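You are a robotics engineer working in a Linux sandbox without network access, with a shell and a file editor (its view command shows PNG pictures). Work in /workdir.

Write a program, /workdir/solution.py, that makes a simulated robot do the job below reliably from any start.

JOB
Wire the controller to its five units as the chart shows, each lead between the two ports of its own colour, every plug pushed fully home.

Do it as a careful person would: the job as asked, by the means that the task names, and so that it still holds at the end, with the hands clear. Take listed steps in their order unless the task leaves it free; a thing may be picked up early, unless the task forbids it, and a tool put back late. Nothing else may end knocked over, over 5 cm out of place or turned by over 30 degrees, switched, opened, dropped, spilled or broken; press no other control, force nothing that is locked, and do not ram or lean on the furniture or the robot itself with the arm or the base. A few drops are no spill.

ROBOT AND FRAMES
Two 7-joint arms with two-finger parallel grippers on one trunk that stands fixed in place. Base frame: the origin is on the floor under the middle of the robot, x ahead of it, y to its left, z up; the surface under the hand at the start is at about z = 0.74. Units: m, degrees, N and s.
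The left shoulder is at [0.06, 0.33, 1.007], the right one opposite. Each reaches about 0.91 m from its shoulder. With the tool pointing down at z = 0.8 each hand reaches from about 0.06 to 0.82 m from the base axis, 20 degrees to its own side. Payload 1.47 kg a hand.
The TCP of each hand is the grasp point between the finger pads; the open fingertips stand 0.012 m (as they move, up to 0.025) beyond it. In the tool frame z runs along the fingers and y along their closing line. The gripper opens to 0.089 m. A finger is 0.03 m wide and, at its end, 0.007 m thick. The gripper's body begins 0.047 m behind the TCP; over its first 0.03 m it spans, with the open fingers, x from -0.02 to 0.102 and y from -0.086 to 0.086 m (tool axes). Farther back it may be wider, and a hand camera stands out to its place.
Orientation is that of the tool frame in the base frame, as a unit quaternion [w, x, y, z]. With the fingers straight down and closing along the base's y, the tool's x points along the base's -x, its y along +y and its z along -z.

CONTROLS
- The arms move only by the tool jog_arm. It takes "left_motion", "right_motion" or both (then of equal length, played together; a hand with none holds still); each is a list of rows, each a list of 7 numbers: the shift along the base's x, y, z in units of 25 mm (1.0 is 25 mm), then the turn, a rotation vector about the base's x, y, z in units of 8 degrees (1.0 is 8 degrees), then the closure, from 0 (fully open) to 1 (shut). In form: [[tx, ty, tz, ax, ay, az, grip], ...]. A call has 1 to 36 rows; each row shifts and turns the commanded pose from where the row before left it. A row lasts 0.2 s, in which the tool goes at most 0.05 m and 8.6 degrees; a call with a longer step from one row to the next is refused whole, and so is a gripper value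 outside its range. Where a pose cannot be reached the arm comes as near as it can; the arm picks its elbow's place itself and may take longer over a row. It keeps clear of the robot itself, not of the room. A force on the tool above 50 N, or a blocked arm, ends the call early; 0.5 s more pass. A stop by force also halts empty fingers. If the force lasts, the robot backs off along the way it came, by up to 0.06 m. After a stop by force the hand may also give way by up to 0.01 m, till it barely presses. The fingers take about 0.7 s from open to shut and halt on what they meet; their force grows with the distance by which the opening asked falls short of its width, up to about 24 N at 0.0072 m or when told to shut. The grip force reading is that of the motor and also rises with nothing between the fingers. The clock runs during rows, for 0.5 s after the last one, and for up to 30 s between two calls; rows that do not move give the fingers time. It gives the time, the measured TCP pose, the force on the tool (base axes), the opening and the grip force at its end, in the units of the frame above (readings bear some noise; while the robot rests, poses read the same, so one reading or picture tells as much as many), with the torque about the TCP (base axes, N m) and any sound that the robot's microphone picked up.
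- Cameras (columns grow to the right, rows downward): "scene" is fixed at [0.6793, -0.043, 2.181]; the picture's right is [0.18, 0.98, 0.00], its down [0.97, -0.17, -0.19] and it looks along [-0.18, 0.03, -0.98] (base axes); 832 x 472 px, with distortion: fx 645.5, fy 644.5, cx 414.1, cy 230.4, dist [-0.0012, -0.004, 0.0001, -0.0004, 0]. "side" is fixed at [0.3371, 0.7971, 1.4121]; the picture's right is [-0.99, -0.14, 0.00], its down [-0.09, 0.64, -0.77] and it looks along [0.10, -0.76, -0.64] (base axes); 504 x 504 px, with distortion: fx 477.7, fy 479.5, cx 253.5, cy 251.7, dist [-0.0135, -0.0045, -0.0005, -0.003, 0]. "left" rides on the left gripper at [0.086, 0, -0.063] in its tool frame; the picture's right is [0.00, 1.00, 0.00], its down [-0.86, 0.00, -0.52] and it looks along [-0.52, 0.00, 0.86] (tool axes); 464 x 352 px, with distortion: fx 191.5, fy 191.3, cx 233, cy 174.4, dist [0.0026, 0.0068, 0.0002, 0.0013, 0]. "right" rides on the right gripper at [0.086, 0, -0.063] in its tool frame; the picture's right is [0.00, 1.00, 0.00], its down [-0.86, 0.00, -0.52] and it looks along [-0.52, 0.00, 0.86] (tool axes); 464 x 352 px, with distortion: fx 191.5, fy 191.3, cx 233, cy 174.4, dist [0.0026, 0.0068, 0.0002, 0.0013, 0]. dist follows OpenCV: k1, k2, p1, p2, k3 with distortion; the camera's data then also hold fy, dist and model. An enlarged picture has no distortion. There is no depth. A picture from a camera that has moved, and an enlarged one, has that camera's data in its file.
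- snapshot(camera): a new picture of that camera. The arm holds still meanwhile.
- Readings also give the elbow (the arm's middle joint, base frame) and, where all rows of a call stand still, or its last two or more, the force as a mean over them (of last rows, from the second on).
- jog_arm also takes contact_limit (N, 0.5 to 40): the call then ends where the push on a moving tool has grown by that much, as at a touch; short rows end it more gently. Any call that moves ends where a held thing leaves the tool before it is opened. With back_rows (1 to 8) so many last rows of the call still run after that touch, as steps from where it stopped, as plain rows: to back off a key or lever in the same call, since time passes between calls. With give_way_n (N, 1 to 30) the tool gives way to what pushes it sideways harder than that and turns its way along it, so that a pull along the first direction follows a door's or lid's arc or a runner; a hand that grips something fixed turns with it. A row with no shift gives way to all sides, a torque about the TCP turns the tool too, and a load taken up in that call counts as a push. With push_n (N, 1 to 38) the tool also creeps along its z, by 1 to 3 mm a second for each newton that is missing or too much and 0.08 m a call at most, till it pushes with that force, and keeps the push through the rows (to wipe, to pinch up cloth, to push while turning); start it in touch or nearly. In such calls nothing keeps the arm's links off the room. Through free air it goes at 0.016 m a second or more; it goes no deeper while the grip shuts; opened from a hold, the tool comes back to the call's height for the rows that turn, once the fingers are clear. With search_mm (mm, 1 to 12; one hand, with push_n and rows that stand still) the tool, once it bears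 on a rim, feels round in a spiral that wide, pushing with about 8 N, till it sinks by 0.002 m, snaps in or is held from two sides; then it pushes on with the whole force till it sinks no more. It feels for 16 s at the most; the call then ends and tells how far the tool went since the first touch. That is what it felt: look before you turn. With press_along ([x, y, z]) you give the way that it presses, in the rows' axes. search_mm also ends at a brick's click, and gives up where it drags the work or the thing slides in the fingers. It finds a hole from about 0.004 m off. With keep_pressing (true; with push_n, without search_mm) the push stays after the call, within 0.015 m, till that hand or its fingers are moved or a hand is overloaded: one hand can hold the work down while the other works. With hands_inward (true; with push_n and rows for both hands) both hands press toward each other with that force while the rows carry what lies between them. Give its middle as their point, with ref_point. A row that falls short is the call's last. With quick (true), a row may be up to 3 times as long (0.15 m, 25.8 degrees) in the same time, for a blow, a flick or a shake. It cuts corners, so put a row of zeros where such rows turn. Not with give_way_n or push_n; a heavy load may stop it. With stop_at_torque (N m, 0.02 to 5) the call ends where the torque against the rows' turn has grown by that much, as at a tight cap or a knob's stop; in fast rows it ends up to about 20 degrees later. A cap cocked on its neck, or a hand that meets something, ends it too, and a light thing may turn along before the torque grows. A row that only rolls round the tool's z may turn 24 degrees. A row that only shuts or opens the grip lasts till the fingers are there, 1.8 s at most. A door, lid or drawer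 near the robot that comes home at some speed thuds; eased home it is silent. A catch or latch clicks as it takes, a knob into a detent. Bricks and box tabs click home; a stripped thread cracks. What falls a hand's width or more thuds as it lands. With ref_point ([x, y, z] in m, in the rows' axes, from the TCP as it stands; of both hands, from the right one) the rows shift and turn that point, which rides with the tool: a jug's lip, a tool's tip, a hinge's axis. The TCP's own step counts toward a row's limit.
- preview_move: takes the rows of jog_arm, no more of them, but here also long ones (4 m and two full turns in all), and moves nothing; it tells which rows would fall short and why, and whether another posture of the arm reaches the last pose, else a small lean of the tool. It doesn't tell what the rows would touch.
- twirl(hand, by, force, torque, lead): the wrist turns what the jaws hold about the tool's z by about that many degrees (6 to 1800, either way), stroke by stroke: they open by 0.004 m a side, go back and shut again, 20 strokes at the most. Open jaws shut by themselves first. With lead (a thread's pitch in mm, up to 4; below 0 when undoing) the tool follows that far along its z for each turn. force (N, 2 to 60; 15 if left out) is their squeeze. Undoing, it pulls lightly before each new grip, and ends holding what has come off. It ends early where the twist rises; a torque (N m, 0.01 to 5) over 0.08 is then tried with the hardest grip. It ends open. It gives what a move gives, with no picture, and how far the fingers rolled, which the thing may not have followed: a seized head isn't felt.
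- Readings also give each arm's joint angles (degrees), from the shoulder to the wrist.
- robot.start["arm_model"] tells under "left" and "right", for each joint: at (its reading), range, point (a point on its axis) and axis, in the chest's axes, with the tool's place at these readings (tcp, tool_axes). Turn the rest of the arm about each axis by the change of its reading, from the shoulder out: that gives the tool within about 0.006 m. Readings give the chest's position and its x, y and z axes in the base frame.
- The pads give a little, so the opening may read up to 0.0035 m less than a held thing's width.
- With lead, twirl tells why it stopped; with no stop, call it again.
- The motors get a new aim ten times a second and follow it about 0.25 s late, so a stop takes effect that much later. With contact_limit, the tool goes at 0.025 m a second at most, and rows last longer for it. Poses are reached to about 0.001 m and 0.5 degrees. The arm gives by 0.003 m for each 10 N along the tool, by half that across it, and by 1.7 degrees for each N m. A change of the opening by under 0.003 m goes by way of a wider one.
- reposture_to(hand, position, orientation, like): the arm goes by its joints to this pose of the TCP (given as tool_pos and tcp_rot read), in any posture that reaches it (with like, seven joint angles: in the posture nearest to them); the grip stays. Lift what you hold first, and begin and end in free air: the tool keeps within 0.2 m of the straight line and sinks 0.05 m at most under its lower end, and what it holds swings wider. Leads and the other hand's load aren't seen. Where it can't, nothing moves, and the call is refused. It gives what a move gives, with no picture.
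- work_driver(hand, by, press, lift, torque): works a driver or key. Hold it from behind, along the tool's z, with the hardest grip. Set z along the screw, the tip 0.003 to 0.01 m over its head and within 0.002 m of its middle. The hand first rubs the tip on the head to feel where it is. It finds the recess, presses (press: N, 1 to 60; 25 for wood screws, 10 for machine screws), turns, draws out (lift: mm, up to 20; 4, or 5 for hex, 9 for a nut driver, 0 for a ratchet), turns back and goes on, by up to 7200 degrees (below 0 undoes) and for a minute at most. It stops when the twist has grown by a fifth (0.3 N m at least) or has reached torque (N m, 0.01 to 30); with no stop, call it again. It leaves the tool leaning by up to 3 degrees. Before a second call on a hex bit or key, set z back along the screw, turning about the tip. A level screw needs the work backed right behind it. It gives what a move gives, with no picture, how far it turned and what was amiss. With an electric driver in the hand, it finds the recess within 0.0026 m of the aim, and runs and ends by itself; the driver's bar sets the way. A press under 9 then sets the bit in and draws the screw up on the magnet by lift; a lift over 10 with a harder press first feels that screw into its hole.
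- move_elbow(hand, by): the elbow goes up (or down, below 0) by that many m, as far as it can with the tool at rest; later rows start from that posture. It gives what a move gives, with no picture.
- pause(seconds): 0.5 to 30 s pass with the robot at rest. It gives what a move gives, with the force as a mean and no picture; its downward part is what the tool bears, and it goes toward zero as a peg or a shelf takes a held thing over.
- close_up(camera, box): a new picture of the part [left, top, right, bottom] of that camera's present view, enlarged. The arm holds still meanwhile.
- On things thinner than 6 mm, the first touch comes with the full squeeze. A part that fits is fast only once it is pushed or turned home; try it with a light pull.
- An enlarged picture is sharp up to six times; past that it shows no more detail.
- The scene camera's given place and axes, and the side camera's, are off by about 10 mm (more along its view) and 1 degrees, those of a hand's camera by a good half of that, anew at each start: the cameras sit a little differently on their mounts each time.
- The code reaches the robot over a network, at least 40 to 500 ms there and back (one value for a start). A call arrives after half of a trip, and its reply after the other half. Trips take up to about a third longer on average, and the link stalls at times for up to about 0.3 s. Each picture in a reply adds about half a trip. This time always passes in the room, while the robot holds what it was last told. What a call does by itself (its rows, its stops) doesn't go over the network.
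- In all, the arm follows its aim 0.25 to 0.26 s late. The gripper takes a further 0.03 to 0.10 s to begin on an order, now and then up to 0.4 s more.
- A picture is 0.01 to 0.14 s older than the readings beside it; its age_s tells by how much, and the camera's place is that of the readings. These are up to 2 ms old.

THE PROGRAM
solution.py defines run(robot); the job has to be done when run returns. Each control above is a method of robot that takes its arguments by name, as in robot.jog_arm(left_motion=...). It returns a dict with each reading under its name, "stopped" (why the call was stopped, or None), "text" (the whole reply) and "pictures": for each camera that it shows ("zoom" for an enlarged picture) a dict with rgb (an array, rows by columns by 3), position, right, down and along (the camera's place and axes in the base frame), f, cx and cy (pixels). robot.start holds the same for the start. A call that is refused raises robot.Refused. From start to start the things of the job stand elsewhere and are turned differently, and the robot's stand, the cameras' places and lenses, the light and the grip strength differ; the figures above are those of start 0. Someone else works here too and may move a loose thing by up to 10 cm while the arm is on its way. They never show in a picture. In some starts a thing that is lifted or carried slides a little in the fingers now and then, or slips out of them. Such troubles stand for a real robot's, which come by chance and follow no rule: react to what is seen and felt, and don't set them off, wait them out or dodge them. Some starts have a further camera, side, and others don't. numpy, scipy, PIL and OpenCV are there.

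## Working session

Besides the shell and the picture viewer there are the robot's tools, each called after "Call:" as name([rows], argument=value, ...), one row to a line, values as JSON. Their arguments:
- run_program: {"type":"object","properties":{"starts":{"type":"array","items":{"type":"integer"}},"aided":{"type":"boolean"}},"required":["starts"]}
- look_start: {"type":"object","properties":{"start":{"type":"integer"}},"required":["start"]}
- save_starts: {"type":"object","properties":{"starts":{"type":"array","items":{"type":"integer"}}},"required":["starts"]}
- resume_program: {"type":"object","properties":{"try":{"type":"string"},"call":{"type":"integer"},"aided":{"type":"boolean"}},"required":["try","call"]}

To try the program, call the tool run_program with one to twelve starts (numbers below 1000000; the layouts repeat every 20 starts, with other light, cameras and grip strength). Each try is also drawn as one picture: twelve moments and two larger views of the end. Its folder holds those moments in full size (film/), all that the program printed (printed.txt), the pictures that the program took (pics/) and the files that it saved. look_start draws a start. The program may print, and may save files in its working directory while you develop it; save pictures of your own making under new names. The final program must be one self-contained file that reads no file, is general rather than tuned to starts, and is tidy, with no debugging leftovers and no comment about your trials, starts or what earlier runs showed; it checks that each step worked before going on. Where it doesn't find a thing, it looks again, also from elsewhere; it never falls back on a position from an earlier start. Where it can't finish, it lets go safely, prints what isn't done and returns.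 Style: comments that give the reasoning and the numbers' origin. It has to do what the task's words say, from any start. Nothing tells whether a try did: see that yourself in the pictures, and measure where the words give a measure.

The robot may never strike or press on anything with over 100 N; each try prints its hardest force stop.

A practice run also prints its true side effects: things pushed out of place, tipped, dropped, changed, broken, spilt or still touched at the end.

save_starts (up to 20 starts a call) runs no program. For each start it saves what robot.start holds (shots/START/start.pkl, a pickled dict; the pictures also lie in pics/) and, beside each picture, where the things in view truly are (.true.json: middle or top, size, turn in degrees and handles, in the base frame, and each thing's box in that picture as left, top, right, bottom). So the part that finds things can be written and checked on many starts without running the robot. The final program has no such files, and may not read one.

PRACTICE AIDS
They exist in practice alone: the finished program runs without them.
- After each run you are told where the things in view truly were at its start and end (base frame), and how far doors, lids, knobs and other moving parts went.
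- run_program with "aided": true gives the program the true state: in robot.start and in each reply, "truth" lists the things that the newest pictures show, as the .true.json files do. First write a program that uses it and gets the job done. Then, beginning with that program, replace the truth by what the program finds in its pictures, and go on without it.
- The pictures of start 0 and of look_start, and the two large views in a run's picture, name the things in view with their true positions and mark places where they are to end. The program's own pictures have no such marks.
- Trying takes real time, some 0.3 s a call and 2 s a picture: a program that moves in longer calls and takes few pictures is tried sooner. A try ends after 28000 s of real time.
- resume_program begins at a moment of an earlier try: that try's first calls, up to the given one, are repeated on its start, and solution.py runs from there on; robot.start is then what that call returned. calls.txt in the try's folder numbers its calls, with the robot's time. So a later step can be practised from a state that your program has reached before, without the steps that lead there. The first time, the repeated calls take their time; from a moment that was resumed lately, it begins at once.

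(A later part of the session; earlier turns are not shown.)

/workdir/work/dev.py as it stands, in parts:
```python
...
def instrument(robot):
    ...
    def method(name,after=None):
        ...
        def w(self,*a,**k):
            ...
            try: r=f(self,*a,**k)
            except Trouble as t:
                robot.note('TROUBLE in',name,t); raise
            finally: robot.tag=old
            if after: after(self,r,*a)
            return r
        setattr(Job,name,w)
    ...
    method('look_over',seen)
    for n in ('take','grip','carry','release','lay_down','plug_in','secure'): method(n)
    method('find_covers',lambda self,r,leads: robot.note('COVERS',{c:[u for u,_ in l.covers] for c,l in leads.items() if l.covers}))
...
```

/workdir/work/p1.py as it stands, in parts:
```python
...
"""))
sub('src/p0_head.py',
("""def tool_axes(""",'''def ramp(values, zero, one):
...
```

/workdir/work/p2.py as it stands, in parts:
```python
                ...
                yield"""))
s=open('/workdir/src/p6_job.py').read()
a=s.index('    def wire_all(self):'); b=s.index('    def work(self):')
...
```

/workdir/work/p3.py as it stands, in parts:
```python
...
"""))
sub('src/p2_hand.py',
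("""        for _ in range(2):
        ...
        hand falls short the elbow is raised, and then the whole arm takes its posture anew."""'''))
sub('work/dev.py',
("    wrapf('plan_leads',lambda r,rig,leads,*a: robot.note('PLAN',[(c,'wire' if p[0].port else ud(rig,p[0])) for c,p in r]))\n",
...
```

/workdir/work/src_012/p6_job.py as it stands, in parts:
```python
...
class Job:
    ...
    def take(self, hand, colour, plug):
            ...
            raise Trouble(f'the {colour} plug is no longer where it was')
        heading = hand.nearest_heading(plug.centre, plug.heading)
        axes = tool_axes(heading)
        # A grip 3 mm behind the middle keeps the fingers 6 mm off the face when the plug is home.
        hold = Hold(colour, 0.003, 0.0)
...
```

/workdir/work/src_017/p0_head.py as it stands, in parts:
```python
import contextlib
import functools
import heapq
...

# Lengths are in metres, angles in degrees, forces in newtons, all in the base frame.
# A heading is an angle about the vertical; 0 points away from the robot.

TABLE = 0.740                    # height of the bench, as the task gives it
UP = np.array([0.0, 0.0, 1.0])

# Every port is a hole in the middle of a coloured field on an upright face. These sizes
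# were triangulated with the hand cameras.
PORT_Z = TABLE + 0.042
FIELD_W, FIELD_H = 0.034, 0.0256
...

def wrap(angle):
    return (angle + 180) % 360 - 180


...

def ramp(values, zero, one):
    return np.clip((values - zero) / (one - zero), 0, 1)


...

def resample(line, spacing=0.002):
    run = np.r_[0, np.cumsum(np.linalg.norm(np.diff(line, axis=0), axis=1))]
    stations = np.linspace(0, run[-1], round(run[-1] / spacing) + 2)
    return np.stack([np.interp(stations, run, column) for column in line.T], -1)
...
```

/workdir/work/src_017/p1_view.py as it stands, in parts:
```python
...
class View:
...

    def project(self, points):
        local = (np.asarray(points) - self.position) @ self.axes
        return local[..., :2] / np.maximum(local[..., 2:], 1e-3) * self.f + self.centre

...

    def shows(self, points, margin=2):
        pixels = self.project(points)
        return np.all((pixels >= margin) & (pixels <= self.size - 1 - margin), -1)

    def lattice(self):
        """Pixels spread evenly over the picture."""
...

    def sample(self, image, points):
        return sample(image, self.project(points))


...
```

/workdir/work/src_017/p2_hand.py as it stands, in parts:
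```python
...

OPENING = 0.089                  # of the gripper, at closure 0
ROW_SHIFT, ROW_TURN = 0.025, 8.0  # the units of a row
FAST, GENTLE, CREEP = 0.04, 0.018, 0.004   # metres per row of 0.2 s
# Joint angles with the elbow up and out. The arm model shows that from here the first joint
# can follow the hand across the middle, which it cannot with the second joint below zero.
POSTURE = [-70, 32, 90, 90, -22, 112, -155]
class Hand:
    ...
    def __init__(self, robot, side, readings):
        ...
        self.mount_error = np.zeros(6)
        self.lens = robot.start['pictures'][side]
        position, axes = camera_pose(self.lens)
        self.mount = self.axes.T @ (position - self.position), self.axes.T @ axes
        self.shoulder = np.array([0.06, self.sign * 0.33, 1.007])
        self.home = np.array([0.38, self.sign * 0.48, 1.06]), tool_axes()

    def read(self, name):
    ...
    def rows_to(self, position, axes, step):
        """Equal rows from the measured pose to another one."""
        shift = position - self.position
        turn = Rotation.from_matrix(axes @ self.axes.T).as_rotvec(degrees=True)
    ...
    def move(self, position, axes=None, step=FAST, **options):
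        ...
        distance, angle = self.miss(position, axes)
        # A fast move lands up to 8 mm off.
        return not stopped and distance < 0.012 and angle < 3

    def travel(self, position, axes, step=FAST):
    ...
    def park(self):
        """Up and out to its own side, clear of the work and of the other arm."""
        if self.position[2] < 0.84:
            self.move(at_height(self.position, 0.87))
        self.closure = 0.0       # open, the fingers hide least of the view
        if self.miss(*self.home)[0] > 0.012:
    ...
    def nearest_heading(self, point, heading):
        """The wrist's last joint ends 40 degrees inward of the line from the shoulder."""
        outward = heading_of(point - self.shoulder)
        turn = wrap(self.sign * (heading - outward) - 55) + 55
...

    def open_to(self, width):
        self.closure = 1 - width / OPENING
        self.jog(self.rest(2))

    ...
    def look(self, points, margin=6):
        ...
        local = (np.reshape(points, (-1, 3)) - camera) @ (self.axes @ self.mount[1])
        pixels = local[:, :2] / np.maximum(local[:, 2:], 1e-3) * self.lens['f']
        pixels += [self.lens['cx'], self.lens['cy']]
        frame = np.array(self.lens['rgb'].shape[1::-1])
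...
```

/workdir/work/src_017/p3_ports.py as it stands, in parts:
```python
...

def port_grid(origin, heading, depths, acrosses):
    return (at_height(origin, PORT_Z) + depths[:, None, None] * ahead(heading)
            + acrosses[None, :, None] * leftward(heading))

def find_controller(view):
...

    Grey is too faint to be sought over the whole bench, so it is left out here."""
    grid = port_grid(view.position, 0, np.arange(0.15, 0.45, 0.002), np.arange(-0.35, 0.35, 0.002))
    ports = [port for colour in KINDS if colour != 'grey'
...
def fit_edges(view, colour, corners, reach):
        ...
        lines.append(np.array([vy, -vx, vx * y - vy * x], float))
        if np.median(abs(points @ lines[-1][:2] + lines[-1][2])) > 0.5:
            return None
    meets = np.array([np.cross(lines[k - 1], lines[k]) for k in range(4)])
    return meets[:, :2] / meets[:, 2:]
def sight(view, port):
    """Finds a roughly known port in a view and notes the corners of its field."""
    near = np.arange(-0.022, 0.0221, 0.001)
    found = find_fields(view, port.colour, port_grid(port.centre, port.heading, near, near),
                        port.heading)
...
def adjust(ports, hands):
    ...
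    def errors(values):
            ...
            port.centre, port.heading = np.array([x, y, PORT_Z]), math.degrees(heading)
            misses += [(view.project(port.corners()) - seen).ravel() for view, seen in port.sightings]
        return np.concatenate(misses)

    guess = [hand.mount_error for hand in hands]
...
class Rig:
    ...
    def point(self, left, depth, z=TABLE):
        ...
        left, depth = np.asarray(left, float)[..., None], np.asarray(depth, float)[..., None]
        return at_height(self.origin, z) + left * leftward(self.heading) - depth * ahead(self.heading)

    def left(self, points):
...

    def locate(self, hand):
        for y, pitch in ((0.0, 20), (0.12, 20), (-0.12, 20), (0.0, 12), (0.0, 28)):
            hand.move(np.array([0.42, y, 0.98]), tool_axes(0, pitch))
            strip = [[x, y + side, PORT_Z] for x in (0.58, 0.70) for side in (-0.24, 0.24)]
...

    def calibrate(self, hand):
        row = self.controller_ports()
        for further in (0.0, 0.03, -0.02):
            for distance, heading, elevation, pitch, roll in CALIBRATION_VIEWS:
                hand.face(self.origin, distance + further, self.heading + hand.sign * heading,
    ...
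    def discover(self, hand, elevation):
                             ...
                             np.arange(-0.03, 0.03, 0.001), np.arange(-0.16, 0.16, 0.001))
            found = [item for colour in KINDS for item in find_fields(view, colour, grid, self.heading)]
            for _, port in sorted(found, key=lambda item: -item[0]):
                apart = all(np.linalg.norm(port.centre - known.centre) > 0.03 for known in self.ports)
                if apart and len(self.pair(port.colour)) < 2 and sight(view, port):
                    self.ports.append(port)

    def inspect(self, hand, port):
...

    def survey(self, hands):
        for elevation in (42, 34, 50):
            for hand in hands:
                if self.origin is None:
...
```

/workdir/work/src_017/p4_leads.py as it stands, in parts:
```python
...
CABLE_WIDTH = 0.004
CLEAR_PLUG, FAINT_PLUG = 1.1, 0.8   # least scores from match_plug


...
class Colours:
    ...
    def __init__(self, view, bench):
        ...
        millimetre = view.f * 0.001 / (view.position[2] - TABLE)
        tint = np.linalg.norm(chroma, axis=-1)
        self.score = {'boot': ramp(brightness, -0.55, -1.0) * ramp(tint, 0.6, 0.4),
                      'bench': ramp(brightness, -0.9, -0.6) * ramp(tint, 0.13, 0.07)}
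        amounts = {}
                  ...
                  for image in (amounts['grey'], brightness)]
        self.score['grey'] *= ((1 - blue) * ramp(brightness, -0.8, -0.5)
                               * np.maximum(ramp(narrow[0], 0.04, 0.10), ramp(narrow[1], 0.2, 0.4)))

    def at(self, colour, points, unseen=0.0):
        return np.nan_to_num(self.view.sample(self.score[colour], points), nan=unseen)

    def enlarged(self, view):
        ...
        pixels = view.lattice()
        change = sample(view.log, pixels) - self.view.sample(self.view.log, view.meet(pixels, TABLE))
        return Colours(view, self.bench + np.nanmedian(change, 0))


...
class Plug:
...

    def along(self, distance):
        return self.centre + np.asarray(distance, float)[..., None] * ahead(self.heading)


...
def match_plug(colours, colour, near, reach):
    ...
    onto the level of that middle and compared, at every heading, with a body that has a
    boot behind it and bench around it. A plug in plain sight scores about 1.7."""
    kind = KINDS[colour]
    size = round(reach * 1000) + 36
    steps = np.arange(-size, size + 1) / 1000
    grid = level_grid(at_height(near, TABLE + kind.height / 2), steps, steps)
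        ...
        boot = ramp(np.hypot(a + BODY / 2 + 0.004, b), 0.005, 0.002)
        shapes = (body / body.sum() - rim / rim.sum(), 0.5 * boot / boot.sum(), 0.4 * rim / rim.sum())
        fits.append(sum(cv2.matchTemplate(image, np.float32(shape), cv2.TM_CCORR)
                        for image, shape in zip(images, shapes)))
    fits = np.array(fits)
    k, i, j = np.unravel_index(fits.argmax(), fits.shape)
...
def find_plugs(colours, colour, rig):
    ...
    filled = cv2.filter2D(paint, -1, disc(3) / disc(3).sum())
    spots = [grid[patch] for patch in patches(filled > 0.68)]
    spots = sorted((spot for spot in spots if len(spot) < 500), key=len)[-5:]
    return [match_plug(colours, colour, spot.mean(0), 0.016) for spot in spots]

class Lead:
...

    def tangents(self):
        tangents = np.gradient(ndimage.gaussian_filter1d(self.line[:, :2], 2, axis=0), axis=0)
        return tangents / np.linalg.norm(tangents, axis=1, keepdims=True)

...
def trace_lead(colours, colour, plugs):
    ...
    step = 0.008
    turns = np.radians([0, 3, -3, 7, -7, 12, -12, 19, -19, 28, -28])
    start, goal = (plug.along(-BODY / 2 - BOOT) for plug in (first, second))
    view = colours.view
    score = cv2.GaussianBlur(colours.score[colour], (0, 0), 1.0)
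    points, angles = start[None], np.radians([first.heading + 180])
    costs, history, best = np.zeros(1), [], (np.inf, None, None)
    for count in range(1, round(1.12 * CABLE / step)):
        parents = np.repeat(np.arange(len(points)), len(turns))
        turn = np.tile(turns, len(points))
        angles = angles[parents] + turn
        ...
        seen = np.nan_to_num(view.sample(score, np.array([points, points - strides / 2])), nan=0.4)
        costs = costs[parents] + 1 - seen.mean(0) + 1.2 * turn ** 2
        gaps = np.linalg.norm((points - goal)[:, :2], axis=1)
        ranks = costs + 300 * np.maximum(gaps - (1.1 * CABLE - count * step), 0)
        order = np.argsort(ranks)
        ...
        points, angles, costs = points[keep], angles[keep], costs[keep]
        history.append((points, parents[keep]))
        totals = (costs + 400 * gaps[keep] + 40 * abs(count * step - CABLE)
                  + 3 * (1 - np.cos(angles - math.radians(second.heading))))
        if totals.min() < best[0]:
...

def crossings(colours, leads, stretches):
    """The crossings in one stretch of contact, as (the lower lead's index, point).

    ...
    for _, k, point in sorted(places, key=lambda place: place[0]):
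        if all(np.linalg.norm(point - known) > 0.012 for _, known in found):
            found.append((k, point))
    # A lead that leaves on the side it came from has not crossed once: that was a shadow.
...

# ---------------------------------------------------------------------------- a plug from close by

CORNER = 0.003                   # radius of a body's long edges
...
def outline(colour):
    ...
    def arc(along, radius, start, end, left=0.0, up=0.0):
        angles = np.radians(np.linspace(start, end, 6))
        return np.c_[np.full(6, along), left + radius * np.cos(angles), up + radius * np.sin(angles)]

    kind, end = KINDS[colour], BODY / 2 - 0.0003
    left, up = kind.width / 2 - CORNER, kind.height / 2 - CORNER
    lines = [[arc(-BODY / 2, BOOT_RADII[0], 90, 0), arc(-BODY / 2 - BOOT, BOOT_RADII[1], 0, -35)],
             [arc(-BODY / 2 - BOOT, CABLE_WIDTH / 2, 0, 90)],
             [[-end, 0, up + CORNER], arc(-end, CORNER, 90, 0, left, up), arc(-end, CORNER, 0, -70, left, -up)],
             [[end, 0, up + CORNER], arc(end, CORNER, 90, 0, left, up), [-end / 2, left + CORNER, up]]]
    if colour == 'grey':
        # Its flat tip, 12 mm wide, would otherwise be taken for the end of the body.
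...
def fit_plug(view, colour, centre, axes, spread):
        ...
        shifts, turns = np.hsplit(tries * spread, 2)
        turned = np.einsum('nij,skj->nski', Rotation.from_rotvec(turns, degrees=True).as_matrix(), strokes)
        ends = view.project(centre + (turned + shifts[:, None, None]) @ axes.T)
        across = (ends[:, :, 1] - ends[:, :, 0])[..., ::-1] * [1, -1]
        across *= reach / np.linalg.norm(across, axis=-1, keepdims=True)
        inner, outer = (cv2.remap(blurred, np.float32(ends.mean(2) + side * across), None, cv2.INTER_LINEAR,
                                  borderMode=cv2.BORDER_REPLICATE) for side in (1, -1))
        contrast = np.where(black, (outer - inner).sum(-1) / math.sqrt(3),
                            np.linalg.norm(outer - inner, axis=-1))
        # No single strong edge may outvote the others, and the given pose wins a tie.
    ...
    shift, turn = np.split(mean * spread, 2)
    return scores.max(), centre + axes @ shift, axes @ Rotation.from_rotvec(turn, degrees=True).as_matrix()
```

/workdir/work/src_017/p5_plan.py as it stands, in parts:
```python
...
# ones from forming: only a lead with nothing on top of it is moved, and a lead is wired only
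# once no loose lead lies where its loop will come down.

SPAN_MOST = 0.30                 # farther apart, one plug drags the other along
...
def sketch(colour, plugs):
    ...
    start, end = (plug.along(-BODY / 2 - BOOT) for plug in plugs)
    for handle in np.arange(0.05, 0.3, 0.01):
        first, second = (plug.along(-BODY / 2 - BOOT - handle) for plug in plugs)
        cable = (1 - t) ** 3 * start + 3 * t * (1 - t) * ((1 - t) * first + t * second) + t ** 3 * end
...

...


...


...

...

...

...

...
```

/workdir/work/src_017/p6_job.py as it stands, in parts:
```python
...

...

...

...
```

```bash
cd /workdir; python3 work/build.py; awk 'length>100{print FILENAME": "FNR": "length}' src/*.py | tr '\n' ';'; echo; python3 -m pyflakes solution.py 2>&1 | head; python3 -m pylint --version 2>&1 | head -1; python3 - <<'E'
import re,ast,collections
s=open('/workdir/solution.py').read(); t=ast.parse(s)
names=[n.name for n in ast.walk(t) if isinstance(n,(ast.FunctionDef,ast.ClassDef))]+[x.id for n in t.body if isinstance(n,ast.Assign) for y in n.targets for x in ast.walk(y) if isinstance(x,ast.Name)]
print([n for n in names if len(re.findall(r'\b'+n+r'\b',s))<2])
E
grep -h GAP runs/017_*/dev.txt | awk '{print $4,$6, ($5=="None")}' | sort -k1,1 -k2,2n | awk '{k=$1" "$3; if(!(k in mn))mn[k]=$2; mx[k]=$2; n[k]++} END{for(k in mn)print k,n[k],mn[k],mx[k]}'
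grep -h HOLD runs/017_*/dev.txt | python3 -c "
import sys,re,collections
d=collections.defaultdict(list)
for l in sys.stdin:
    c=l.split()[3]; v=[float(x) for x in re.findall(r'-?\d+\.\d*',l.split(c,1)[1])]; d[c].append(v)
import numpy as np
np.set_printoptions(suppress=True,precision=2,linewidth=150)
for c,v in d.items():
    v=np.array(v); print(c,len(v)); print(np.percentile(v,[0,5,50,95,100],axis=0))
"
```

```text
src/p3_ports.py: 124: 102;src/p3_ports.py: 153: 102;src/p3_ports.py: 207: 104;src/p3_ports.py: 209: 102;src/p4_leads.py: 50: 101;src/p4_leads.py: 107: 102;src/p4_leads.py: 273: 101;src/p4_leads.py: 279: 112;src/p4_leads.py: 280: 103;src/p4_leads.py: 309: 107;src/p4_leads.py: 313: 108;src/p4_leads.py: 322: 107;src/p5_plan.py: 21: 102;src/p5_plan.py: 67: 101;src/p5_plan.py: 106: 101;src/p5_plan.py: 118: 104;src/p5_plan.py: 120: 101;src/p5_plan.py: 262: 111;src/p6_job.py: 53: 103;src/p6_job.py: 77: 104;src/p6_job.py: 85: 106;src/p6_job.py: 95: 102;src/p6_job.py: 107: 101;src/p6_job.py: 109: 106;src/p6_job.py: 142: 102;src/p6_job.py: 182: 111;src/p6_job.py: 193: 102;src/p6_job.py: 195: 101;src/p6_job.py: 226: 103;src/p6_job.py: 240: 111;src/p6_job.py: 287: 113;src/p6_job.py: 317: 108;src/p6_job.py: 374: 101;
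python3.13: No module named pyflakes
python3.13: No module named pylint
[]
red 0 32 0.43 0.51
grey 0 32 0.36 0.46
grey 1 1 0.08 0.08
green 0 32 0.44 0.56
blue 0 32 0.46 0.55
yellow 0 32 0.51 0.6
yellow 84
[[-4.1  -1.1  20.   -8.6  -0.9   0.02  0.36  0.46]
 [-3.08 -0.68 22.32 -1.52 -0.79  0.02  0.49  0.51]
 [-2.1   0.2  23.2  -0.1  -0.4   0.02  0.54  0.55]
 [-1.02  0.68 23.8   0.3   0.7   0.02  0.58  0.59]
 [ 0.3   0.8  24.1   0.6   0.8   0.02  0.59  0.6 ]]
red 47
[[-3.3  -0.9  19.2  -2.3  -1.2   0.02  0.35  0.49]
 [-3.01 -0.37 21.63 -0.47 -0.77  0.02  0.49  0.5 ]
 [-1.8   0.   22.2   0.    0.    0.02  0.53  0.54]
 [-0.8   0.7  22.67  1.35  0.77  0.02  0.59  0.59]
 [ 0.6   1.3  22.9   2.   23.3   0.02  0.6   0.6 ]]
green 40
[[-2.9  -1.1  21.6  -5.2  -1.8   0.01  0.39  0.45]
 [-2.5  -0.8  22.55 -4.72 -1.51  0.01  0.41  0.46]
 [-1.7  -0.05 23.6   0.1  -0.4   0.01  0.49  0.51]
 [-0.49  0.7  24.8   1.2   0.7   0.01  0.55  0.57]
 [-0.1   0.8  24.9   4.3   1.2   0.01  0.58  0.59]]
blue 53
[[-3.6  -1.   23.   -1.9  -0.8   0.01  0.36  0.43]
 [-3.14 -0.64 23.1  -0.78 -0.74  0.01  0.43  0.47]
 [-1.9   0.   23.7   0.    0.    0.01  0.5   0.51]
 [-1.1   0.8  24.6   0.76  0.9   0.01  0.54  0.55]
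 [-0.9   1.   25.3   6.6   1.7   0.01  0.57  0.58]]
grey 59
[[-5.2  -0.8  22.1  -1.6  -2.7   0.02  0.25  0.39]
 [-4.31 -0.6  23.19 -0.81 -0.9   0.02  0.39  0.41]
 [-2.8   0.1  24.1   0.1  -0.4   0.02  0.43  0.44]
 [-1.49  0.7  24.61  0.5   0.71  0.02  0.48  0.49]
 [-0.9   1.   25.9   9.   18.7   0.02  0.52  0.52]]
```

```bash
cd /workdir/work; python3 - <<'E'
from sub import sub
sub('src/p0_head.py',
('''import contextlib
import functools''','''"""Wires a controller to its five units, each lead between the two ports of its own colour.

1. Both hand cameras are calibrated on the controller's ports, and all ten ports are measured.
2. The leads are found from above, and it is seen which of them lies on which.
3. One plug is moved: it is looked at from close by, gripped, examined in the fingers, and
   then laid down nearer to its port or pushed into it. Steps 2 and 3 repeat, so a lead that
   has slipped or been moved is simply found where it now lies.
4. Every plug is looked at in its port, and pushed again if it stands out.

Lengths are in metres, angles in degrees, forces in newtons, all in the base frame.
A heading is an angle about the vertical; 0 points away from the robot.
"""
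import functools'''),
('''# Lengths are in metres, angles in degrees, forces in newtons, all in the base frame.
# A heading is an angle about the vertical; 0 points away from the robot.

''',''),
('''# Every port is a hole in the middle of a coloured field on an upright face. These sizes
# were triangulated with the hand cameras.
''','''# Every port is a hole in the middle of a coloured field on an upright face. The sizes and
# colours of ports and plugs are those of the parts themselves, measured with the hand cameras.
'''),
('''def wrap(angle):
''','''def wrap(angle):
    """The same angle between -180 and 180."""
'''),
('''def ramp(values, zero, one):
''','''def ramp(values, zero, one):
    """A soft threshold: 0 at one value, 1 at the other, and level beyond both."""
'''),
('''def resample(line, spacing=0.002):
''','''def resample(line, spacing=0.002):
    """Evenly spaced points along a line of points."""
'''))
sub('src/p1_view.py',
('''    def project(self, points):
''','''    def project(self, points):
        """The pixels (column, row) at which points show."""
'''),
('''    def shows(self, points, margin=2):
        pixels = self.project(points)
        return np.all((pixels >= margin) & (pixels <= self.size - 1 - margin), -1)

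''',''),
('''    def sample(self, image, points):
''','''    def sample(self, image, points):
        """Values of an image of this view's size where points show."""
'''))
sub('src/p2_hand.py',
('''OPENING = 0.089                  # of the gripper, at closure 0
ROW_SHIFT, ROW_TURN = 0.025, 8.0  # the units of a row
FAST, GENTLE, CREEP = 0.04, 0.018, 0.004   # metres per row of 0.2 s
''','''OPENING = 0.089                  # of the gripper, at closure 0
ROW_SHIFT, ROW_TURN = 0.025, 8   # the units of a row
# Metres per row of 0.2 s: with an empty hand, with a plug that trails its cable, near a touch.
FAST, GENTLE, CREEP = 0.04, 0.018, 0.004
'''),
('''        self.lens = robot.start['pictures'][side]
        position, axes = camera_pose(self.lens)
        self.mount = self.axes.T @ (position - self.position), self.axes.T @ axes
        self.shoulder = np.array([0.06, self.sign * 0.33, 1.007])
        self.home = np.array([0.38, self.sign * 0.48, 1.06]), tool_axes()
''','''        self.lens = robot.start['pictures'][side]
        position, axes = camera_pose(self.lens)
        self.mount = self.axes.T @ (position - self.position), self.axes.T @ axes   # tool frame
        self.shoulder = np.array([0.06, self.sign * 0.33, 1.007])   # as the task gives it
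        self.home = np.array([0.38, self.sign * 0.48, 1.06]), tool_axes()
'''),
('''        """Equal rows from the measured pose to another one."""
''','''        """Equal rows from the measured pose to another one. A row may turn by 8.6 degrees."""
'''),
('''        # A fast move lands up to 8 mm off.
        return not stopped and distance < 0.012 and angle < 3
''','''        # A fast move lands up to 8 mm off; any more means that the arm has fallen short.
        return not stopped and distance < 0.012 and angle < 3
'''),
('''        if self.position[2] < 0.84:
            self.move(at_height(self.position, 0.87))
''','''        if self.position[2] < TABLE + 0.10:
            self.move(at_height(self.position, TABLE + 0.13))   # first clear of the leads
'''),
('''        """The wrist's last joint ends 40 degrees inward of the line from the shoulder."""
''','''        """The nearest heading that the hand can take at a point. By the arm model its last
        joint ends 40 degrees inward of the line from the shoulder; 7 of them are kept spare."""
'''),
('''    def open_to(self, width):
''','''    def open_to(self, width):
        """Rows that only move the fingers last till these have got there."""
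'''),
('''        pixels = local[:, :2] / np.maximum(local[:, 2:], 1e-3) * self.lens['f']
''','''        pixels = local[:, :2] / np.maximum(local[:, 2:], 1e-3) * self.lens['f']
'''))
sub('src/p3_ports.py',
('''def port_grid(origin, heading, depths, acrosses):
''','''def port_grid(origin, heading, depths, acrosses):
    """Places for a port's centre, so far beyond a point and so far to its left."""
'''),
('''    Grey is too faint to be sought over the whole bench, so it is left out here."""
''','''    Grey is too faint to be sought over the whole bench, so it is left out here. The search
    covers all that the hands can reach ahead of the camera."""
'''),
('''        if np.median(abs(points @ lines[-1][:2] + lines[-1][2])) > 0.5:
            return None
''','''        if np.median(abs(points @ lines[-1][:2] + lines[-1][2])) > 0.5:
            return None          # a true edge is straight to half a pixel
'''),
('''    near = np.arange(-0.022, 0.0221, 0.001)
''','''    near = np.arange(-0.022, 0.0221, 0.001)   # just short of halfway to the next port
'''),
('''            misses += [(view.project(port.corners()) - seen).ravel() for view, seen in port.sightings]
''','''            misses += [(view.project(port.corners()) - seen).ravel()
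                       for view, seen in port.sightings]
'''),
('''        return at_height(self.origin, z) + left * leftward(self.heading) - depth * ahead(self.heading)
''','''        level = left * leftward(self.heading) - depth * ahead(self.heading)
        return at_height(self.origin, z) + level
'''),
('''    def locate(self, hand):
''','''    def locate(self, hand):
        """Looks for the controller straight ahead, then to either side, nearer and farther."""
'''),
('''    def calibrate(self, hand):
        row''','''    def calibrate(self, hand):
        """Finds how a camera sits on its mount. It comes 6 mm and 0.6 degrees off, while a
        plug must meet its hole within 2 mm. An error of 0.4 pixels is about 0.1 mm here."""
        row'''),
('''            found = [item for colour in KINDS for item in find_fields(view, colour, grid, self.heading)]
            for _, port in sorted(found, key=lambda item: -item[0]):
                apart = all(np.linalg.norm(port.centre - known.centre) > 0.03 for known in self.ports)
                if apart and len(self.pair(port.colour)) < 2 and sight(view, port):
''','''            found = [item for colour in KINDS
                     for item in find_fields(view, colour, grid, self.heading)]
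            for _, port in sorted(found, key=lambda item: -item[0]):
                new = all(np.linalg.norm(port.centre - known.centre) > 0.03 for known in self.ports)
                if new and len(self.pair(port.colour)) < 2 and sight(view, port):
'''),
('''    def survey(self, hands):
''','''    def survey(self, hands):
        """Measures all ten ports. While one is missing, it looks again from another height."""
'''))
sub('src/p4_leads.py',
('''CLEAR_PLUG, FAINT_PLUG = 1.1, 0.8   # least scores from match_plug
''','''# Least scores from match_plug, which gives about 1.7 in plain sight and less under a cable.
CLEAR_PLUG, FAINT_PLUG = 1.1, 0.8
'''),
('''        tint = np.linalg.norm(chroma, axis=-1)
''','''        tint = np.linalg.norm(chroma, axis=-1)
        # A boot is less than half as bright as the bench; a shadow keeps the bench's tint.
'''),
('''        self.score['grey'] *= ((1 - blue) * ramp(brightness, -0.8, -0.5)
                               * np.maximum(ramp(narrow[0], 0.04, 0.10), ramp(narrow[1], 0.2, 0.4)))

    def at(self, colour, points, unseen=0.0):
''','''        stands_out = np.maximum(ramp(narrow[0], 0.04, 0.10), ramp(narrow[1], 0.2, 0.4))
        self.score['grey'] *= (1 - blue) * ramp(brightness, -0.8, -0.5) * stands_out

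    def at(self, colour, points, unseen=0.0):
        """The score at points; unseen stands in for those outside the picture."""
'''),
('''        change = sample(view.log, pixels) - self.view.sample(self.view.log, view.meet(pixels, TABLE))
        return Colours(view, self.bench + np.nanmedian(change, 0))
''','''        before = self.view.sample(self.view.log, view.meet(pixels, TABLE))
        return Colours(view, self.bench + np.nanmedian(sample(view.log, pixels) - before, 0))
'''),
('''    def along(self, distance):
''','''    def along(self, distance):
        """Points on its axis, so far toward the tip."""
'''),
('''    boot behind it and bench around it. A plug in plain sight scores about 1.7."""
    kind = KINDS[colour]
    size = round(reach * 1000) + 36
''','''    boot behind it and bench around it. A cell is 1 mm, and that pattern fits within 36."""
    kind = KINDS[colour]
    size = round(reach * 1000) + 36
'''),
('''        shapes = (body / body.sum() - rim / rim.sum(), 0.5 * boot / boot.sum(), 0.4 * rim / rim.sum())
        fits.append(sum(cv2.matchTemplate(image, np.float32(shape), cv2.TM_CCORR)
                        for image, shape in zip(images, shapes)))
''','''        body, rim, boot = (shape / shape.sum() for shape in (body, rim, boot))
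        fits.append(sum(cv2.matchTemplate(image, np.float32(shape), cv2.TM_CCORR)
                        for image, shape in zip(images, (body - rim, 0.5 * boot, 0.4 * rim))))
'''),
('''    spots = [grid[patch] for patch in patches(filled > 0.68)]
''','''    spots = [grid[patch] for patch in patches(filled > 0.68)]
    # A body covers some 140 cells, so a much larger patch is something else.
'''),
('''    def tangents(self):
''','''    def tangents(self):
        """Level unit vectors along the line."""
'''),
('''    turns = np.radians([0, 3, -3, 7, -7, 12, -12, 19, -19, 28, -28])
''','''    turns = np.radians([0, 3, -3, 7, -7, 12, -12, 19, -19, 28, -28])   # down to a 16 mm radius
'''),
('''        costs = costs[parents] + 1 - seen.mean(0) + 1.2 * turn ** 2
        gaps = np.linalg.norm((points - goal)[:, :2], axis=1)
''','''        # A step off the colour costs 1, the sharpest bend 0.3. A line falls behind once it has
        # too little cable left to get to the goal, and of lines that have merged one is kept.
        costs = costs[parents] + 1 - seen.mean(0) + 1.2 * turn ** 2
        gaps = np.linalg.norm((points - goal)[:, :2], axis=1)
'''),
('''        history.append((points, parents[keep]))
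''','''        history.append((points, parents[keep]))
        # A line may end here if it meets the other boot, in line with it and at full length.
'''),
('''# ---------------------------------------------------------------------------- a plug from close by
''','''# ---------------------------------------------------------------------------- a plug up close
'''),
('''    lines = [[arc(-BODY / 2, BOOT_RADII[0], 90, 0), arc(-BODY / 2 - BOOT, BOOT_RADII[1], 0, -35)],
             [arc(-BODY / 2 - BOOT, CABLE_WIDTH / 2, 0, 90)],
             [[-end, 0, up + CORNER], arc(-end, CORNER, 90, 0, left, up), arc(-end, CORNER, 0, -70, left, -up)],
             [[end, 0, up + CORNER], arc(end, CORNER, 90, 0, left, up), [-end / 2, left + CORNER, up]]]
''','''    # The left halves of the boot, the cable's root, the body's back and the body's front.
    lines = [[arc(-BODY / 2, BOOT_RADII[0], 90, 0), arc(-BODY / 2 - BOOT, BOOT_RADII[1], 0, -35)],
             [arc(-BODY / 2 - BOOT, CABLE_WIDTH / 2, 0, 90)],
             [[-end, 0, up + CORNER], arc(-end, CORNER, 90, 0, left, up),
              arc(-end, CORNER, 0, -70, left, -up)],
             [[end, 0, up + CORNER], arc(end, CORNER, 90, 0, left, up),
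              [-end / 2, left + CORNER, up]]]
'''),
('''        turned = np.einsum('nij,skj->nski', Rotation.from_rotvec(turns, degrees=True).as_matrix(), strokes)
        ends = view.project(centre + (turned + shifts[:, None, None]) @ axes.T)
''','''        rotations = Rotation.from_rotvec(turns, degrees=True).as_matrix()
        turned = np.einsum('nij,skj->nski', rotations, strokes)
        ends = view.project(centre + (turned + shifts[:, None, None]) @ axes.T)
'''),
('''        inner, outer = (cv2.remap(blurred, np.float32(ends.mean(2) + side * across), None, cv2.INTER_LINEAR,
                                  borderMode=cv2.BORDER_REPLICATE) for side in (1, -1))
''','''        inner, outer = (cv2.remap(blurred, np.float32(ends.mean(2) + side * across), None,
                                  cv2.INTER_LINEAR, borderMode=cv2.BORDER_REPLICATE)
                        for side in (1, -1))
'''),
('''    return scores.max(), centre + axes @ shift, axes @ Rotation.from_rotvec(turn, degrees=True).as_matrix()
''','''    rotation = Rotation.from_rotvec(turn, degrees=True).as_matrix()
    return scores.max(), centre + axes @ shift, axes @ rotation
'''))
E
cat ../src/p5_plan.py | sed -n 1,20p >/dev/null; grep -n "shows(" ../src/*.py *.py | cut -c1-80
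```

```text
lib.py:132:    def shows(self, points, margin=2):
replay.py:30:            if not z.shows(np.mean(points,0)): z=s.v
t_hook.py:7:        v=c.view; d=abs(U-rig.left(v.position)); m=(d<best)&v.shows(
```

```bash
cd /workdir/work; cat >> off.py <<'E'
def _shows(self, points, margin=2):
    pixels = self.project(points)
    return np.all((pixels >= margin) & (pixels <= self.size - 1 - margin), -1)
View.shows=_shows
E
python3 - <<'E'
from sub import sub
sub('src/p5_plan.py',
('''# once no loose lead lies where its loop will come down.
''','''# once no loose lead lies where its loop will come down. Costs count plugs carried, roughly.
'''),
('''    for handle in np.arange(0.05, 0.3, 0.01):
        first, second = (plug.along(-BODY / 2 - BOOT - handle) for plug in plugs)
        cable = (1 - t) ** 3 * start + 3 * t * (1 - t) * ((1 - t) * first + t * second) + t ** 3 * end
''','''    for handle in np.arange(0.05, 0.3, 0.01):
        first, second = (plug.along(-BODY / 2 - BOOT - handle) for plug in plugs)
        between = (1 - t) * first + t * second
        cable = (1 - t) ** 3 * start + 3 * t * (1 - t) * between + t ** 3 * end
'''),
('''    stations = np.r_[-0.07, -0.05, np.linspace(-0.028, BODY / 2 + KINDS[colour].tip, 8)]
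''','''    # Two stations on the cable, then eight from the boot to the tip.
    stations = np.r_[-0.07, -0.05, np.linspace(-0.028, BODY / 2 + KINDS[colour].tip, 8)]
'''),
('''def gap_between(first, second):
''','''def gap_between(first, second):
    """The least level distance between two leads; below 0 where they cross."""
'''),
('''def arrived(plug, goal):
    if goal.port or plug.port:
        return plug.port is goal.port
''','''def arrived(plug, goal):
    """A plug that is laid down springs back a little, so on the bench near is enough."""
    if goal.port or plug.port:
        return plug.port is goal.port
'''),
('''    """The colours that lie on a lead, or on those that do. Its own is among them if it is hooked."""
''','''    """The colours that lie on a lead, or on those that do; its own too if it is hooked."""
'''),
('''        radii = np.maximum(np.linalg.norm((plug.centre - pivot)[:2]) + changes, 0.08)
        for heading in rig.heading + np.arange(-60, 61, 3):
            spots = at_height(pivot, LEAD_Z) + radii[:, None] * ahead(heading)
            strands = spots[:, None] - np.linspace(0, radii - 0.06, 30).T[..., None] * ahead(heading)
            span = np.linalg.norm((spots - twin.centre)[:, :2], axis=1)
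            cost = (crowding(spots, heading, lead.colour, others) + strain(span) + 10 * abs(changes)
                    + abs(heading - rig.heading) / 60)
            for other in others:
''','''        radii = np.maximum(np.linalg.norm((plug.centre - pivot)[:2]) + changes, 0.08)
        backs = np.linspace(0, radii - 0.06, 30).T   # near the pivot the leads touch anyway
        for heading in rig.heading + np.arange(-60, 61, 3):
            spots = at_height(pivot, LEAD_Z) + radii[:, None] * ahead(heading)
            strands = spots[:, None] - backs[..., None] * ahead(heading)
            span = np.linalg.norm((spots - twin.centre)[:, :2], axis=1)
            cost = (crowding(spots, heading, lead.colour, others) + strain(span) + 10 * abs(changes)
                    + abs(heading - rig.heading) / 60)
            # No place will do from where the end would still cross a lead of the hook.
            for other in others:
'''),
('''            for hand in hands:
                target = Plug(spots[cost.argmin()], hand.nearest_heading(spots[cost.argmin()], heading))
                if hand.reaches(plug.centre) and hand.reaches(target.centre):
                    total = (cost.min() + reluctance(hand, plug) + abs(target.heading - heading) / 10
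                             + max(-hand.sign * target.centre[1], 0))
''','''            spot = spots[cost.argmin()]
            for hand in hands:
                target = Plug(spot, hand.nearest_heading(spot, heading))
                if hand.reaches(plug.centre) and hand.reaches(spot):
                    total = (cost.min() + reluctance(hand, plug) + max(-hand.sign * spot[1], 0)
                             + abs(target.heading - heading) / 10)
'''),
('''    Costs count plugs carried, roughly. A step is (colour, the goals of its two plugs)."""
''','''    A step is (colour, the goals of its two plugs)."""
'''),
('''    def steps(self):
''','''    def steps(self):
        """The best order that can be found in a short time."""
'''),
('''    places, costs = [*plugs, *goals], [np.inf, np.inf, 0.0, 0.0]
''','''    # The places: where the plugs are, their goals, and stepping stones in two bands of the bench.
    places, costs = [*plugs, *goals], [np.inf, np.inf, 0.0, 0.0]
'''),
('''        cost[np.ix_(able, able)] = (1 + np.array(costs) + apart + across + across[:, None])[np.ix_(able, able)]
''','''        effort = 1 + np.array(costs) + apart + across + across[:, None]
        cost[np.ix_(able, able)] = effort[np.ix_(able, able)]
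'''),
('''    either = carry.min(0)
    barred = [np.where(np.arange(len(places)) == 3 - k, np.inf, either) for k in (0, 1)]
    remaining = np.full(apart.shape, np.inf)
''','''    # allowed[k][a, b]: the same with the better hand for plug k, which shuns its twin's goal.
    allowed = [np.where(np.arange(len(places)) == 3 - k, np.inf, carry.min(0)) for k in (0, 1)]
    # remaining[a, b]: the least cost from a stance to the goals, worked out backward from them.
    remaining = np.full(apart.shape, np.inf)
'''),
('''        remaining = np.minimum(remaining, np.minimum((barred[0][:, :, None] + then[None]).min(1),
                                                     (barred[1][None] + then[:, None]).min(2)))
    then = remaining + stance
    first = np.array([barred[0][0] + then[:, 1], barred[1][1] + then[0]])
''','''        remaining = np.minimum(remaining, np.minimum((allowed[0][:, :, None] + then[None]).min(1),
                                                     (allowed[1][None] + then[:, None]).min(2)))
    then = remaining + stance
    first = np.array([allowed[0][0] + then[:, 1], allowed[1][1] + then[0]])
'''),
('''    """The first of the fewest moves that bring both plugs to their goals, in the same form.

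''','''    """The first of the fewest moves that bring both plugs to their goals, as (hand, colour,
    plug, to), or None if there is no way.

'''))
sub('src/p6_job.py',
('''MOVES_MOST = 80                  # the job takes 20 to 30 moves of a plug
''','''MOVES_MOST = 80                  # five leads need 4 to 6 moves each; the rest is for setbacks
'''),
('''    def tool_pose(self, plug):
''','''    def tool_pose(self, plug):
        """Where the tool must be for the held plug to be at this place."""
'''),
('''class Job:
    def __init__(self, robot):
        readings = dict(robot.start)
        self.hands = [Hand(robot, side, readings) for side in ('left', 'right')]
        self.refusal = robot.Refused
''','''class Job:
    """The two hands, what is known of the rig and the leads, and the steps of the work."""

    def __init__(self, robot):
        readings = dict(robot.start)
        self.hands = [Hand(robot, side, readings) for side in ('left', 'right')]
'''),
('''        return [colour for colour in KINDS if len(self.filled.intersection(self.rig.pair(colour))) < 2]
''','''        return [colour for colour in KINDS
                if len(self.filled.intersection(self.rig.pair(colour))) < 2]
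'''),
('''    def let_go(self):
        for hand in self.hands:
            self.release(hand)
        self.park()

''','''    def withdraw(self):
        """Leaves both hands empty and clear of the work."""
        for hand in self.hands:
            self.let_go(hand)
        self.park()

'''),
('''        return min((colours for _, _, colours in self.lookouts),
                   key=lambda colours: abs(self.rig.left(colours.view.position) - self.rig.left(point)))
''','''        return min((colours for _, _, colours in self.lookouts),
                   key=lambda colours: self.slant(colours, point))
'''),
('''    def nearest_view(self, point):
''','''    def slant(self, colours, point):
        """How far to the side of a view's camera a point lies."""
        return abs(self.rig.left(point) - self.rig.left(colours.view.position))

    def nearest_view(self, point):
'''),
('''        for hand, left in ((far, shift + far.sign * 0.3), (near, shift + near.sign * 0.3), (near, shift)):
            pose = self.lookout(hand, left, depth)
''','''        for hand, aside in ((far, 0.3), (near, 0.3), (near, 0.0)):
            left = shift + hand.sign * aside
            pose = self.lookout(hand, left, depth)
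'''),
('''                leads[colour] = trace_lead(self.nearest_view((plugs[0].centre + plugs[1].centre) / 2),
                                           colour, plugs)
''','''                colours = self.nearest_view((plugs[0].centre + plugs[1].centre) / 2)
                leads[colour] = trace_lead(colours, colour, plugs)
'''),
('''            ghosts = [colours.view.meet(colours.view.project(plug.centre), LEAD_Z) for plug in plugs]
            for score, plug in find_plugs(colours, colour, self.rig):
                if score > least and all(np.linalg.norm(plug.centre - ghost) > 0.025 for ghost in ghosts):
                    slant = abs(self.rig.left(plug.centre) - self.rig.left(colours.view.position))
                    found.append((score - slant, plug))
''','''            view = colours.view
            ghosts = [view.meet(view.project(plug.centre), LEAD_Z) for plug in plugs]
            for score, plug in find_plugs(colours, colour, self.rig):
                real = all(np.linalg.norm(plug.centre - ghost) > 0.025 for ghost in ghosts)
                if real and score > least:
                    found.append((score - self.slant(colours, plug.centre), plug))
'''),
('''        """Notes which lead lies on which, from an enlarged picture of each place where two meet."""
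        loose = [lead for lead in leads.values() if not lead.wired]
        pairs = {pair: [] for pair in itertools.combinations(loose, 2) if gap_between(*pair) < 0.02}
''','''        """Notes which lead lies on which, from an enlarged picture of each place where two meet."""
        loose = [lead for lead in leads.values() if not lead.wired]
        pairs = {pair: [] for pair in itertools.combinations(loose, 2) if gap_between(*pair) < 0.02}
'''),
('''                        found += [(k, point) for k, point in crossings(enlarged, seen, stretches)
                                  if all(np.linalg.norm(point - known) > 0.012 for _, known in found)]
''','''                        found += [(k, point) for k, point in crossings(enlarged, seen, stretches)
                                  if is_new(point, found)]
'''),
('''        hand.travel(at_height(plug.centre, LOOK_Z), tool_axes(hand.nearest_heading(plug.centre, plug.heading)))
''','''        heading = hand.nearest_heading(plug.centre, plug.heading)
        hand.travel(at_height(plug.centre, LOOK_Z), tool_axes(heading))
'''),
('''        hand.closure = 0.3
''','''        hand.closure = 0.3       # wide enough to see the plug between the fingers
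'''),
('''        kind = KINDS[colour]
        plug, askew = Plug(plug.centre, hand.nearest_heading(plug.centre, plug.heading)), plug.heading
        askew = math.radians(abs(wrap(plug.heading - askew)))
        hold = Hold(colour, np.array([-GRIP_BACK, 0, GRIP_Z - TABLE - kind.height / 2]), tool_axes())
        position, axes = hold.tool_pose(plug)
''','''        kind, heading = KINDS[colour], hand.nearest_heading(plug.centre, plug.heading)
        askew = math.radians(abs(wrap(heading - plug.heading)))
        below = GRIP_Z - TABLE - kind.height / 2
        hold = Hold(colour, np.array([-GRIP_BACK, 0, below]), tool_axes())
        position, axes = hold.tool_pose(Plug(plug.centre, heading))
'''),
('''        hold.on_side = kind.width - hand.width > 0.0012
''','''        hold.on_side = kind.width - hand.width > 0.0012   # the flat ones are 2 mm lower or more
'''),
('''    def release(self, hand):
        if hand.closure > 0.95:
            hand.open_to(max(hand.width, 0.013) + SPARE)
        hand.move(at_height(hand.position, max(LOOK_Z, hand.position[2])), step=GENTLE)

    def lay_down(self, hand, hold, target):
        kind, axes = KINDS[hold.colour], tool_axes(hand.nearest_heading(target.centre, target.heading))
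''','''    def release(self, hand):
        """Opens only a little, so that the fingers touch no neighbouring plug, and rises."""
        if hand.closure == 1:
            hand.open_to(max(hand.width, 0.013) + SPARE)
        hand.move(at_height(hand.position, max(LOOK_Z, hand.position[2])), step=GENTLE)

    def let_go(self, hand):
        """Lowers whatever the hand still holds till it touches, so that nothing is dropped."""
        if hand.holds:
            hand.move(at_height(hand.position, GRIP_Z), step=CREEP, contact_limit=4)
        self.release(hand)

    def lay_down(self, hand, hold, target):
        """Sets a held plug on the bench. The next look over the bench shows how it lies."""
        kind = KINDS[hold.colour]
        axes = tool_axes(hand.nearest_heading(target.centre, target.heading))
'''),
('''            rows = hand.rows_to(hand.position + ((home - hand.position) @ way + 0.012) * way, hand.axes, 0.002)
            hand.jog(rows, contact_limit=PUSH)
''','''            beyond = hand.position + ((home - hand.position) @ way + 0.012) * way
            hand.jog(hand.rows_to(beyond, hand.axes, 0.002), contact_limit=PUSH)
'''),
('''    def plug_in(self, hand, hold, port):
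''','''    def plug_in(self, hand, hold, port):
        """Lines a held plug up 5 mm before its port and pushes it in. If it meets the rim, it
        is drawn back and examined again, and the next push begins by feeling for the hole."""
'''),
('''            try:
                self.push(hand, self.grip(hand, port.colour, Plug(seated(port).along(-gap), port.heading)), port)
            except Trouble as trouble:
                print(trouble)
''','''            try:
                hold = self.grip(hand, port.colour, Plug(seated(port).along(-gap), port.heading))
                self.push(hand, hold, port)
            except Trouble as trouble:
                print(f'Setback: {trouble}.')
'''),
('''            print(trouble)
            self.task = None
            self.failures.append((hand, plug.centre))
            if hold and hand.holds:
                with contextlib.suppress(Trouble):
                    self.lay_down(hand, hold, plug)
            self.release(hand)
''','''            print(f'Setback: {trouble}.')
            self.task = None
            self.failures.append((hand, plug.centre))
            if hold and hand.holds:
                self.lay_down(hand, hold, plug)
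            else:
                self.let_go(hand)
'''),
('''        failed = sum(h is hand and np.linalg.norm(plug.centre - place) < 0.02 for h, place in self.failures)
        return askew / 20 + 10 * (askew > 35) + 2 * failed
''','''        failed = sum(np.linalg.norm(plug.centre - place) < 0.02
                     for which, place in self.failures if which is hand)
        # Beyond 35 degrees, closing fingers would sooner push a plug away than turn it.
        return askew / 20 + 10 * (askew > 35) + 2 * failed
'''),
('''        # Long past the usual count of moves, clearing the way is evidently not helping.
''','''        # Once half of all moves are spent, clearing the way is evidently not helping.
'''),
('''    def work(self):
        self.park()
        self.rig.survey(self.hands)
        for hand in self.hands:
            hand.home = self.lookout(hand, hand.sign * 0.3)
        for _ in range(5):
            try:
                self.wire()
            except (Trouble, self.refusal) as trouble:
                print(trouble)
                self.let_go()
                continue
            if not self.unfinished():
                return


def run(robot):
    job = Job(robot)
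    try:
        job.work()
    except (Trouble, robot.Refused) as trouble:
        print(f'Giving up: {trouble}.')
    job.let_go()
    left = job.unfinished()
    print(f'Not done: the leads in {", ".join(left)}.' if left else 'All five leads are plugged in.')
''','''    def work(self):
        """Goes on from where the job stands."""
        if not self.rig.surveyed:
            self.park()
            self.rig.survey(self.hands)
            for hand in self.hands:
                hand.home = self.lookout(hand, hand.sign * 0.3)
        self.wire()


def run(robot):
    job = Job(robot)
    for _ in range(ROUNDS_MOST):
        try:
            job.work()
        except Exception as trouble:   # whatever it was, the next round looks at everything anew
            print(f'Setback: {trouble}.')
        job.withdraw()
        if not job.unfinished():
            print('All five leads are plugged in.')
            return
    print(f'Not done: these leads are not fully plugged in: {", ".join(job.unfinished())}.')
'''),
('''PUSH = 17 ''','''ROUNDS_MOST = 5                  # how often the work is taken up before it is given up
PUSH = 17 '''))
sub('src/p4_leads.py',
('''def crossings(colours, leads, stretches):
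''','''def is_new(point, found):
    """Crossings lie three cable widths apart at least; a nearer one is the same seen twice."""
    return all(np.linalg.norm(point - known) > 3 * CABLE_WIDTH for _, known in found)


def crossings(colours, leads, stretches):
'''),
('''        if all(np.linalg.norm(point - known) > 0.012 for _, known in found):
''','''        if is_new(point, found):
'''))
E
cd ..; sed -n '/def survey/,$p' src/p3_ports.py; sed -n '/^class Rig/,/def point/p' src/p3_ports.py
```

```text
    def survey(self, hands):
        """Measures all ten ports. While one is missing, it looks again from another height."""
        for elevation in (42, 34, 50):
            for hand in hands:
                if self.origin is None:
                    self.locate(hand)
                if not hand.mount_error.any():
                    self.calibrate(hand)
                self.discover(hand, elevation)
                for port in sorted(self.ports, key=lambda port: -hand.sign * port.centre[1]):
                    if len(port.sightings) == 1:
                        self.inspect(hand, port)
                hand.park()
            if len(self.ports) == 2 * len(KINDS):
                break
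        else:
            raise Trouble(f'only {len(self.ports)} ports were found')
        adjust(self.ports, hands)
        self.align(self.controller_ports())


class Rig:
    """The row of boxes: where it stands and where its ten ports are."""

    def __init__(self):
        self.origin, self.heading = None, 0.0    # middle of the controller's face
        self.ports = []

    def point(self, left, depth, z=TABLE):
```

```bash
cd /workdir/work; python3 - <<'E'
from sub import sub
s=open('/workdir/src/p6_job.py').read()
i=s.index('    def wire(self):')
s=s[:i]+'''    def survey(self):
        """Measures the rig from scratch, and keeps the result only if it is complete."""
        self.park()
        for hand in self.hands:
            hand.mount_error = np.zeros(6)
        rig = Rig()
        rig.survey(self.hands)
        self.rig = rig
        for hand in self.hands:
            hand.home = self.lookout(hand, hand.sign * 0.3)

    def wire(self):
        """Moves one plug after each look over the bench, till every port is filled."""
        if not self.rig.ports:
            self.survey()
        while self.unwired() and self.moves < MOVES_MOST:
            self.moves += 1
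            self.move_plug(*self.next_move(self.find_leads()))

    def check(self):
        """Work on later leads may have tugged at earlier ones, so all ports are looked at again."""
        self.doubtful = set(self.rig.ports)
        for port in sorted(self.rig.ports, key=lambda port: port.centre[1]):
            self.secure(self.hands[int(port.centre[1] < 0)], port)


def run(robot):
    job = Job(robot)
    for _ in range(ROUNDS_MOST):
        for stage in (job.wire, job.check):
            try:
                stage()
            except Exception as trouble:   # whatever it was, what follows looks at things anew
                print(f'Setback: {trouble}.')
            job.withdraw()
        if not job.unfinished():
            print('All five leads are plugged in.')
            return
    print(f'Not done. These leads are not fully plugged in: {", ".join(job.unfinished())}.')
'''
open('/workdir/src/p6_job.py','w').write(s)
sub('work/dev.py',("    for n in ('take',","    for n in ('wire','check'): method(n)\n    for n in ('take',"),
("""            except Trouble as t:
                robot.note('TROUBLE in',name,t); raise
""","""            except Trouble as t:
                robot.note('TROUBLE in',name,t); raise
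            except Exception:
                robot.note('TROUBLE EXC in',name); traceback.print_exc(file=robot.f); raise
"""))
E
cd ..; python3 work/build.py; awk 'length>100{print FILENAME": "FNR": "length": "$0}' src/*.py; grep -n "contextlib" solution.py; cd work; python3 t_search.py 015_start37 2>&1 | tail -3;  python3 t_hook.py 014_start25 014_start28 014_start31 2>&1 | tail -4
```

```text
src/p4_leads.py: 287: 101:         return np.c_[np.full(6, along), left + radius * np.cos(angles), up + radius * np.sin(angles)]
015_start37 969 2.8 140 MB [(grey,(-0.12,0.27)),(red,(0.42,0.1)),(blue,(0.12,0.1)),(green,wire),(grey,wire),(yellow,wire),(blue,wire),(red,wire)]
014_start25 0 {'grey': ['red']} 0 None 0.0
014_start28 0 {'blue': ['green']} 0 None 0.0
014_start31 0 {'grey': ['blue']} 0 None 0.0
```

```bash
cd /workdir/work; python3 - <<'E'
from sub import sub
sub('src/p4_leads.py',('''        angles = np.radians(np.linspace(start, end, 6))
        return np.c_[np.full(6, along), left + radius * np.cos(angles), up + radius * np.sin(angles)]
''','''        angles = np.radians(np.linspace(start, end, 6))
        return [along, left, up] + radius * np.c_[0 * angles, np.cos(angles), np.sin(angles)]
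'''))
E
cd ..; python3 work/build.py; python3 - <<'E'
import sys; sys.path.insert(0,'/workdir/work')
import lib, numpy as np, importlib.util, glob
src=''.join(open(f).read() for f in sorted(glob.glob('/workdir/work/src_017/p*.py')))
import types; m=types.ModuleType('old'); sys.modules['old']=m; exec(src,m.__dict__)
for c in lib.KINDS: print(np.allclose(lib.outline(c)[0],m.outline(c)[0]),end=' ')
E
python3 work/build.py work/dev.py work/e11.py; rm -rf work/src_018; cp -r src work/src_018
```

```text
True True True True True 
```

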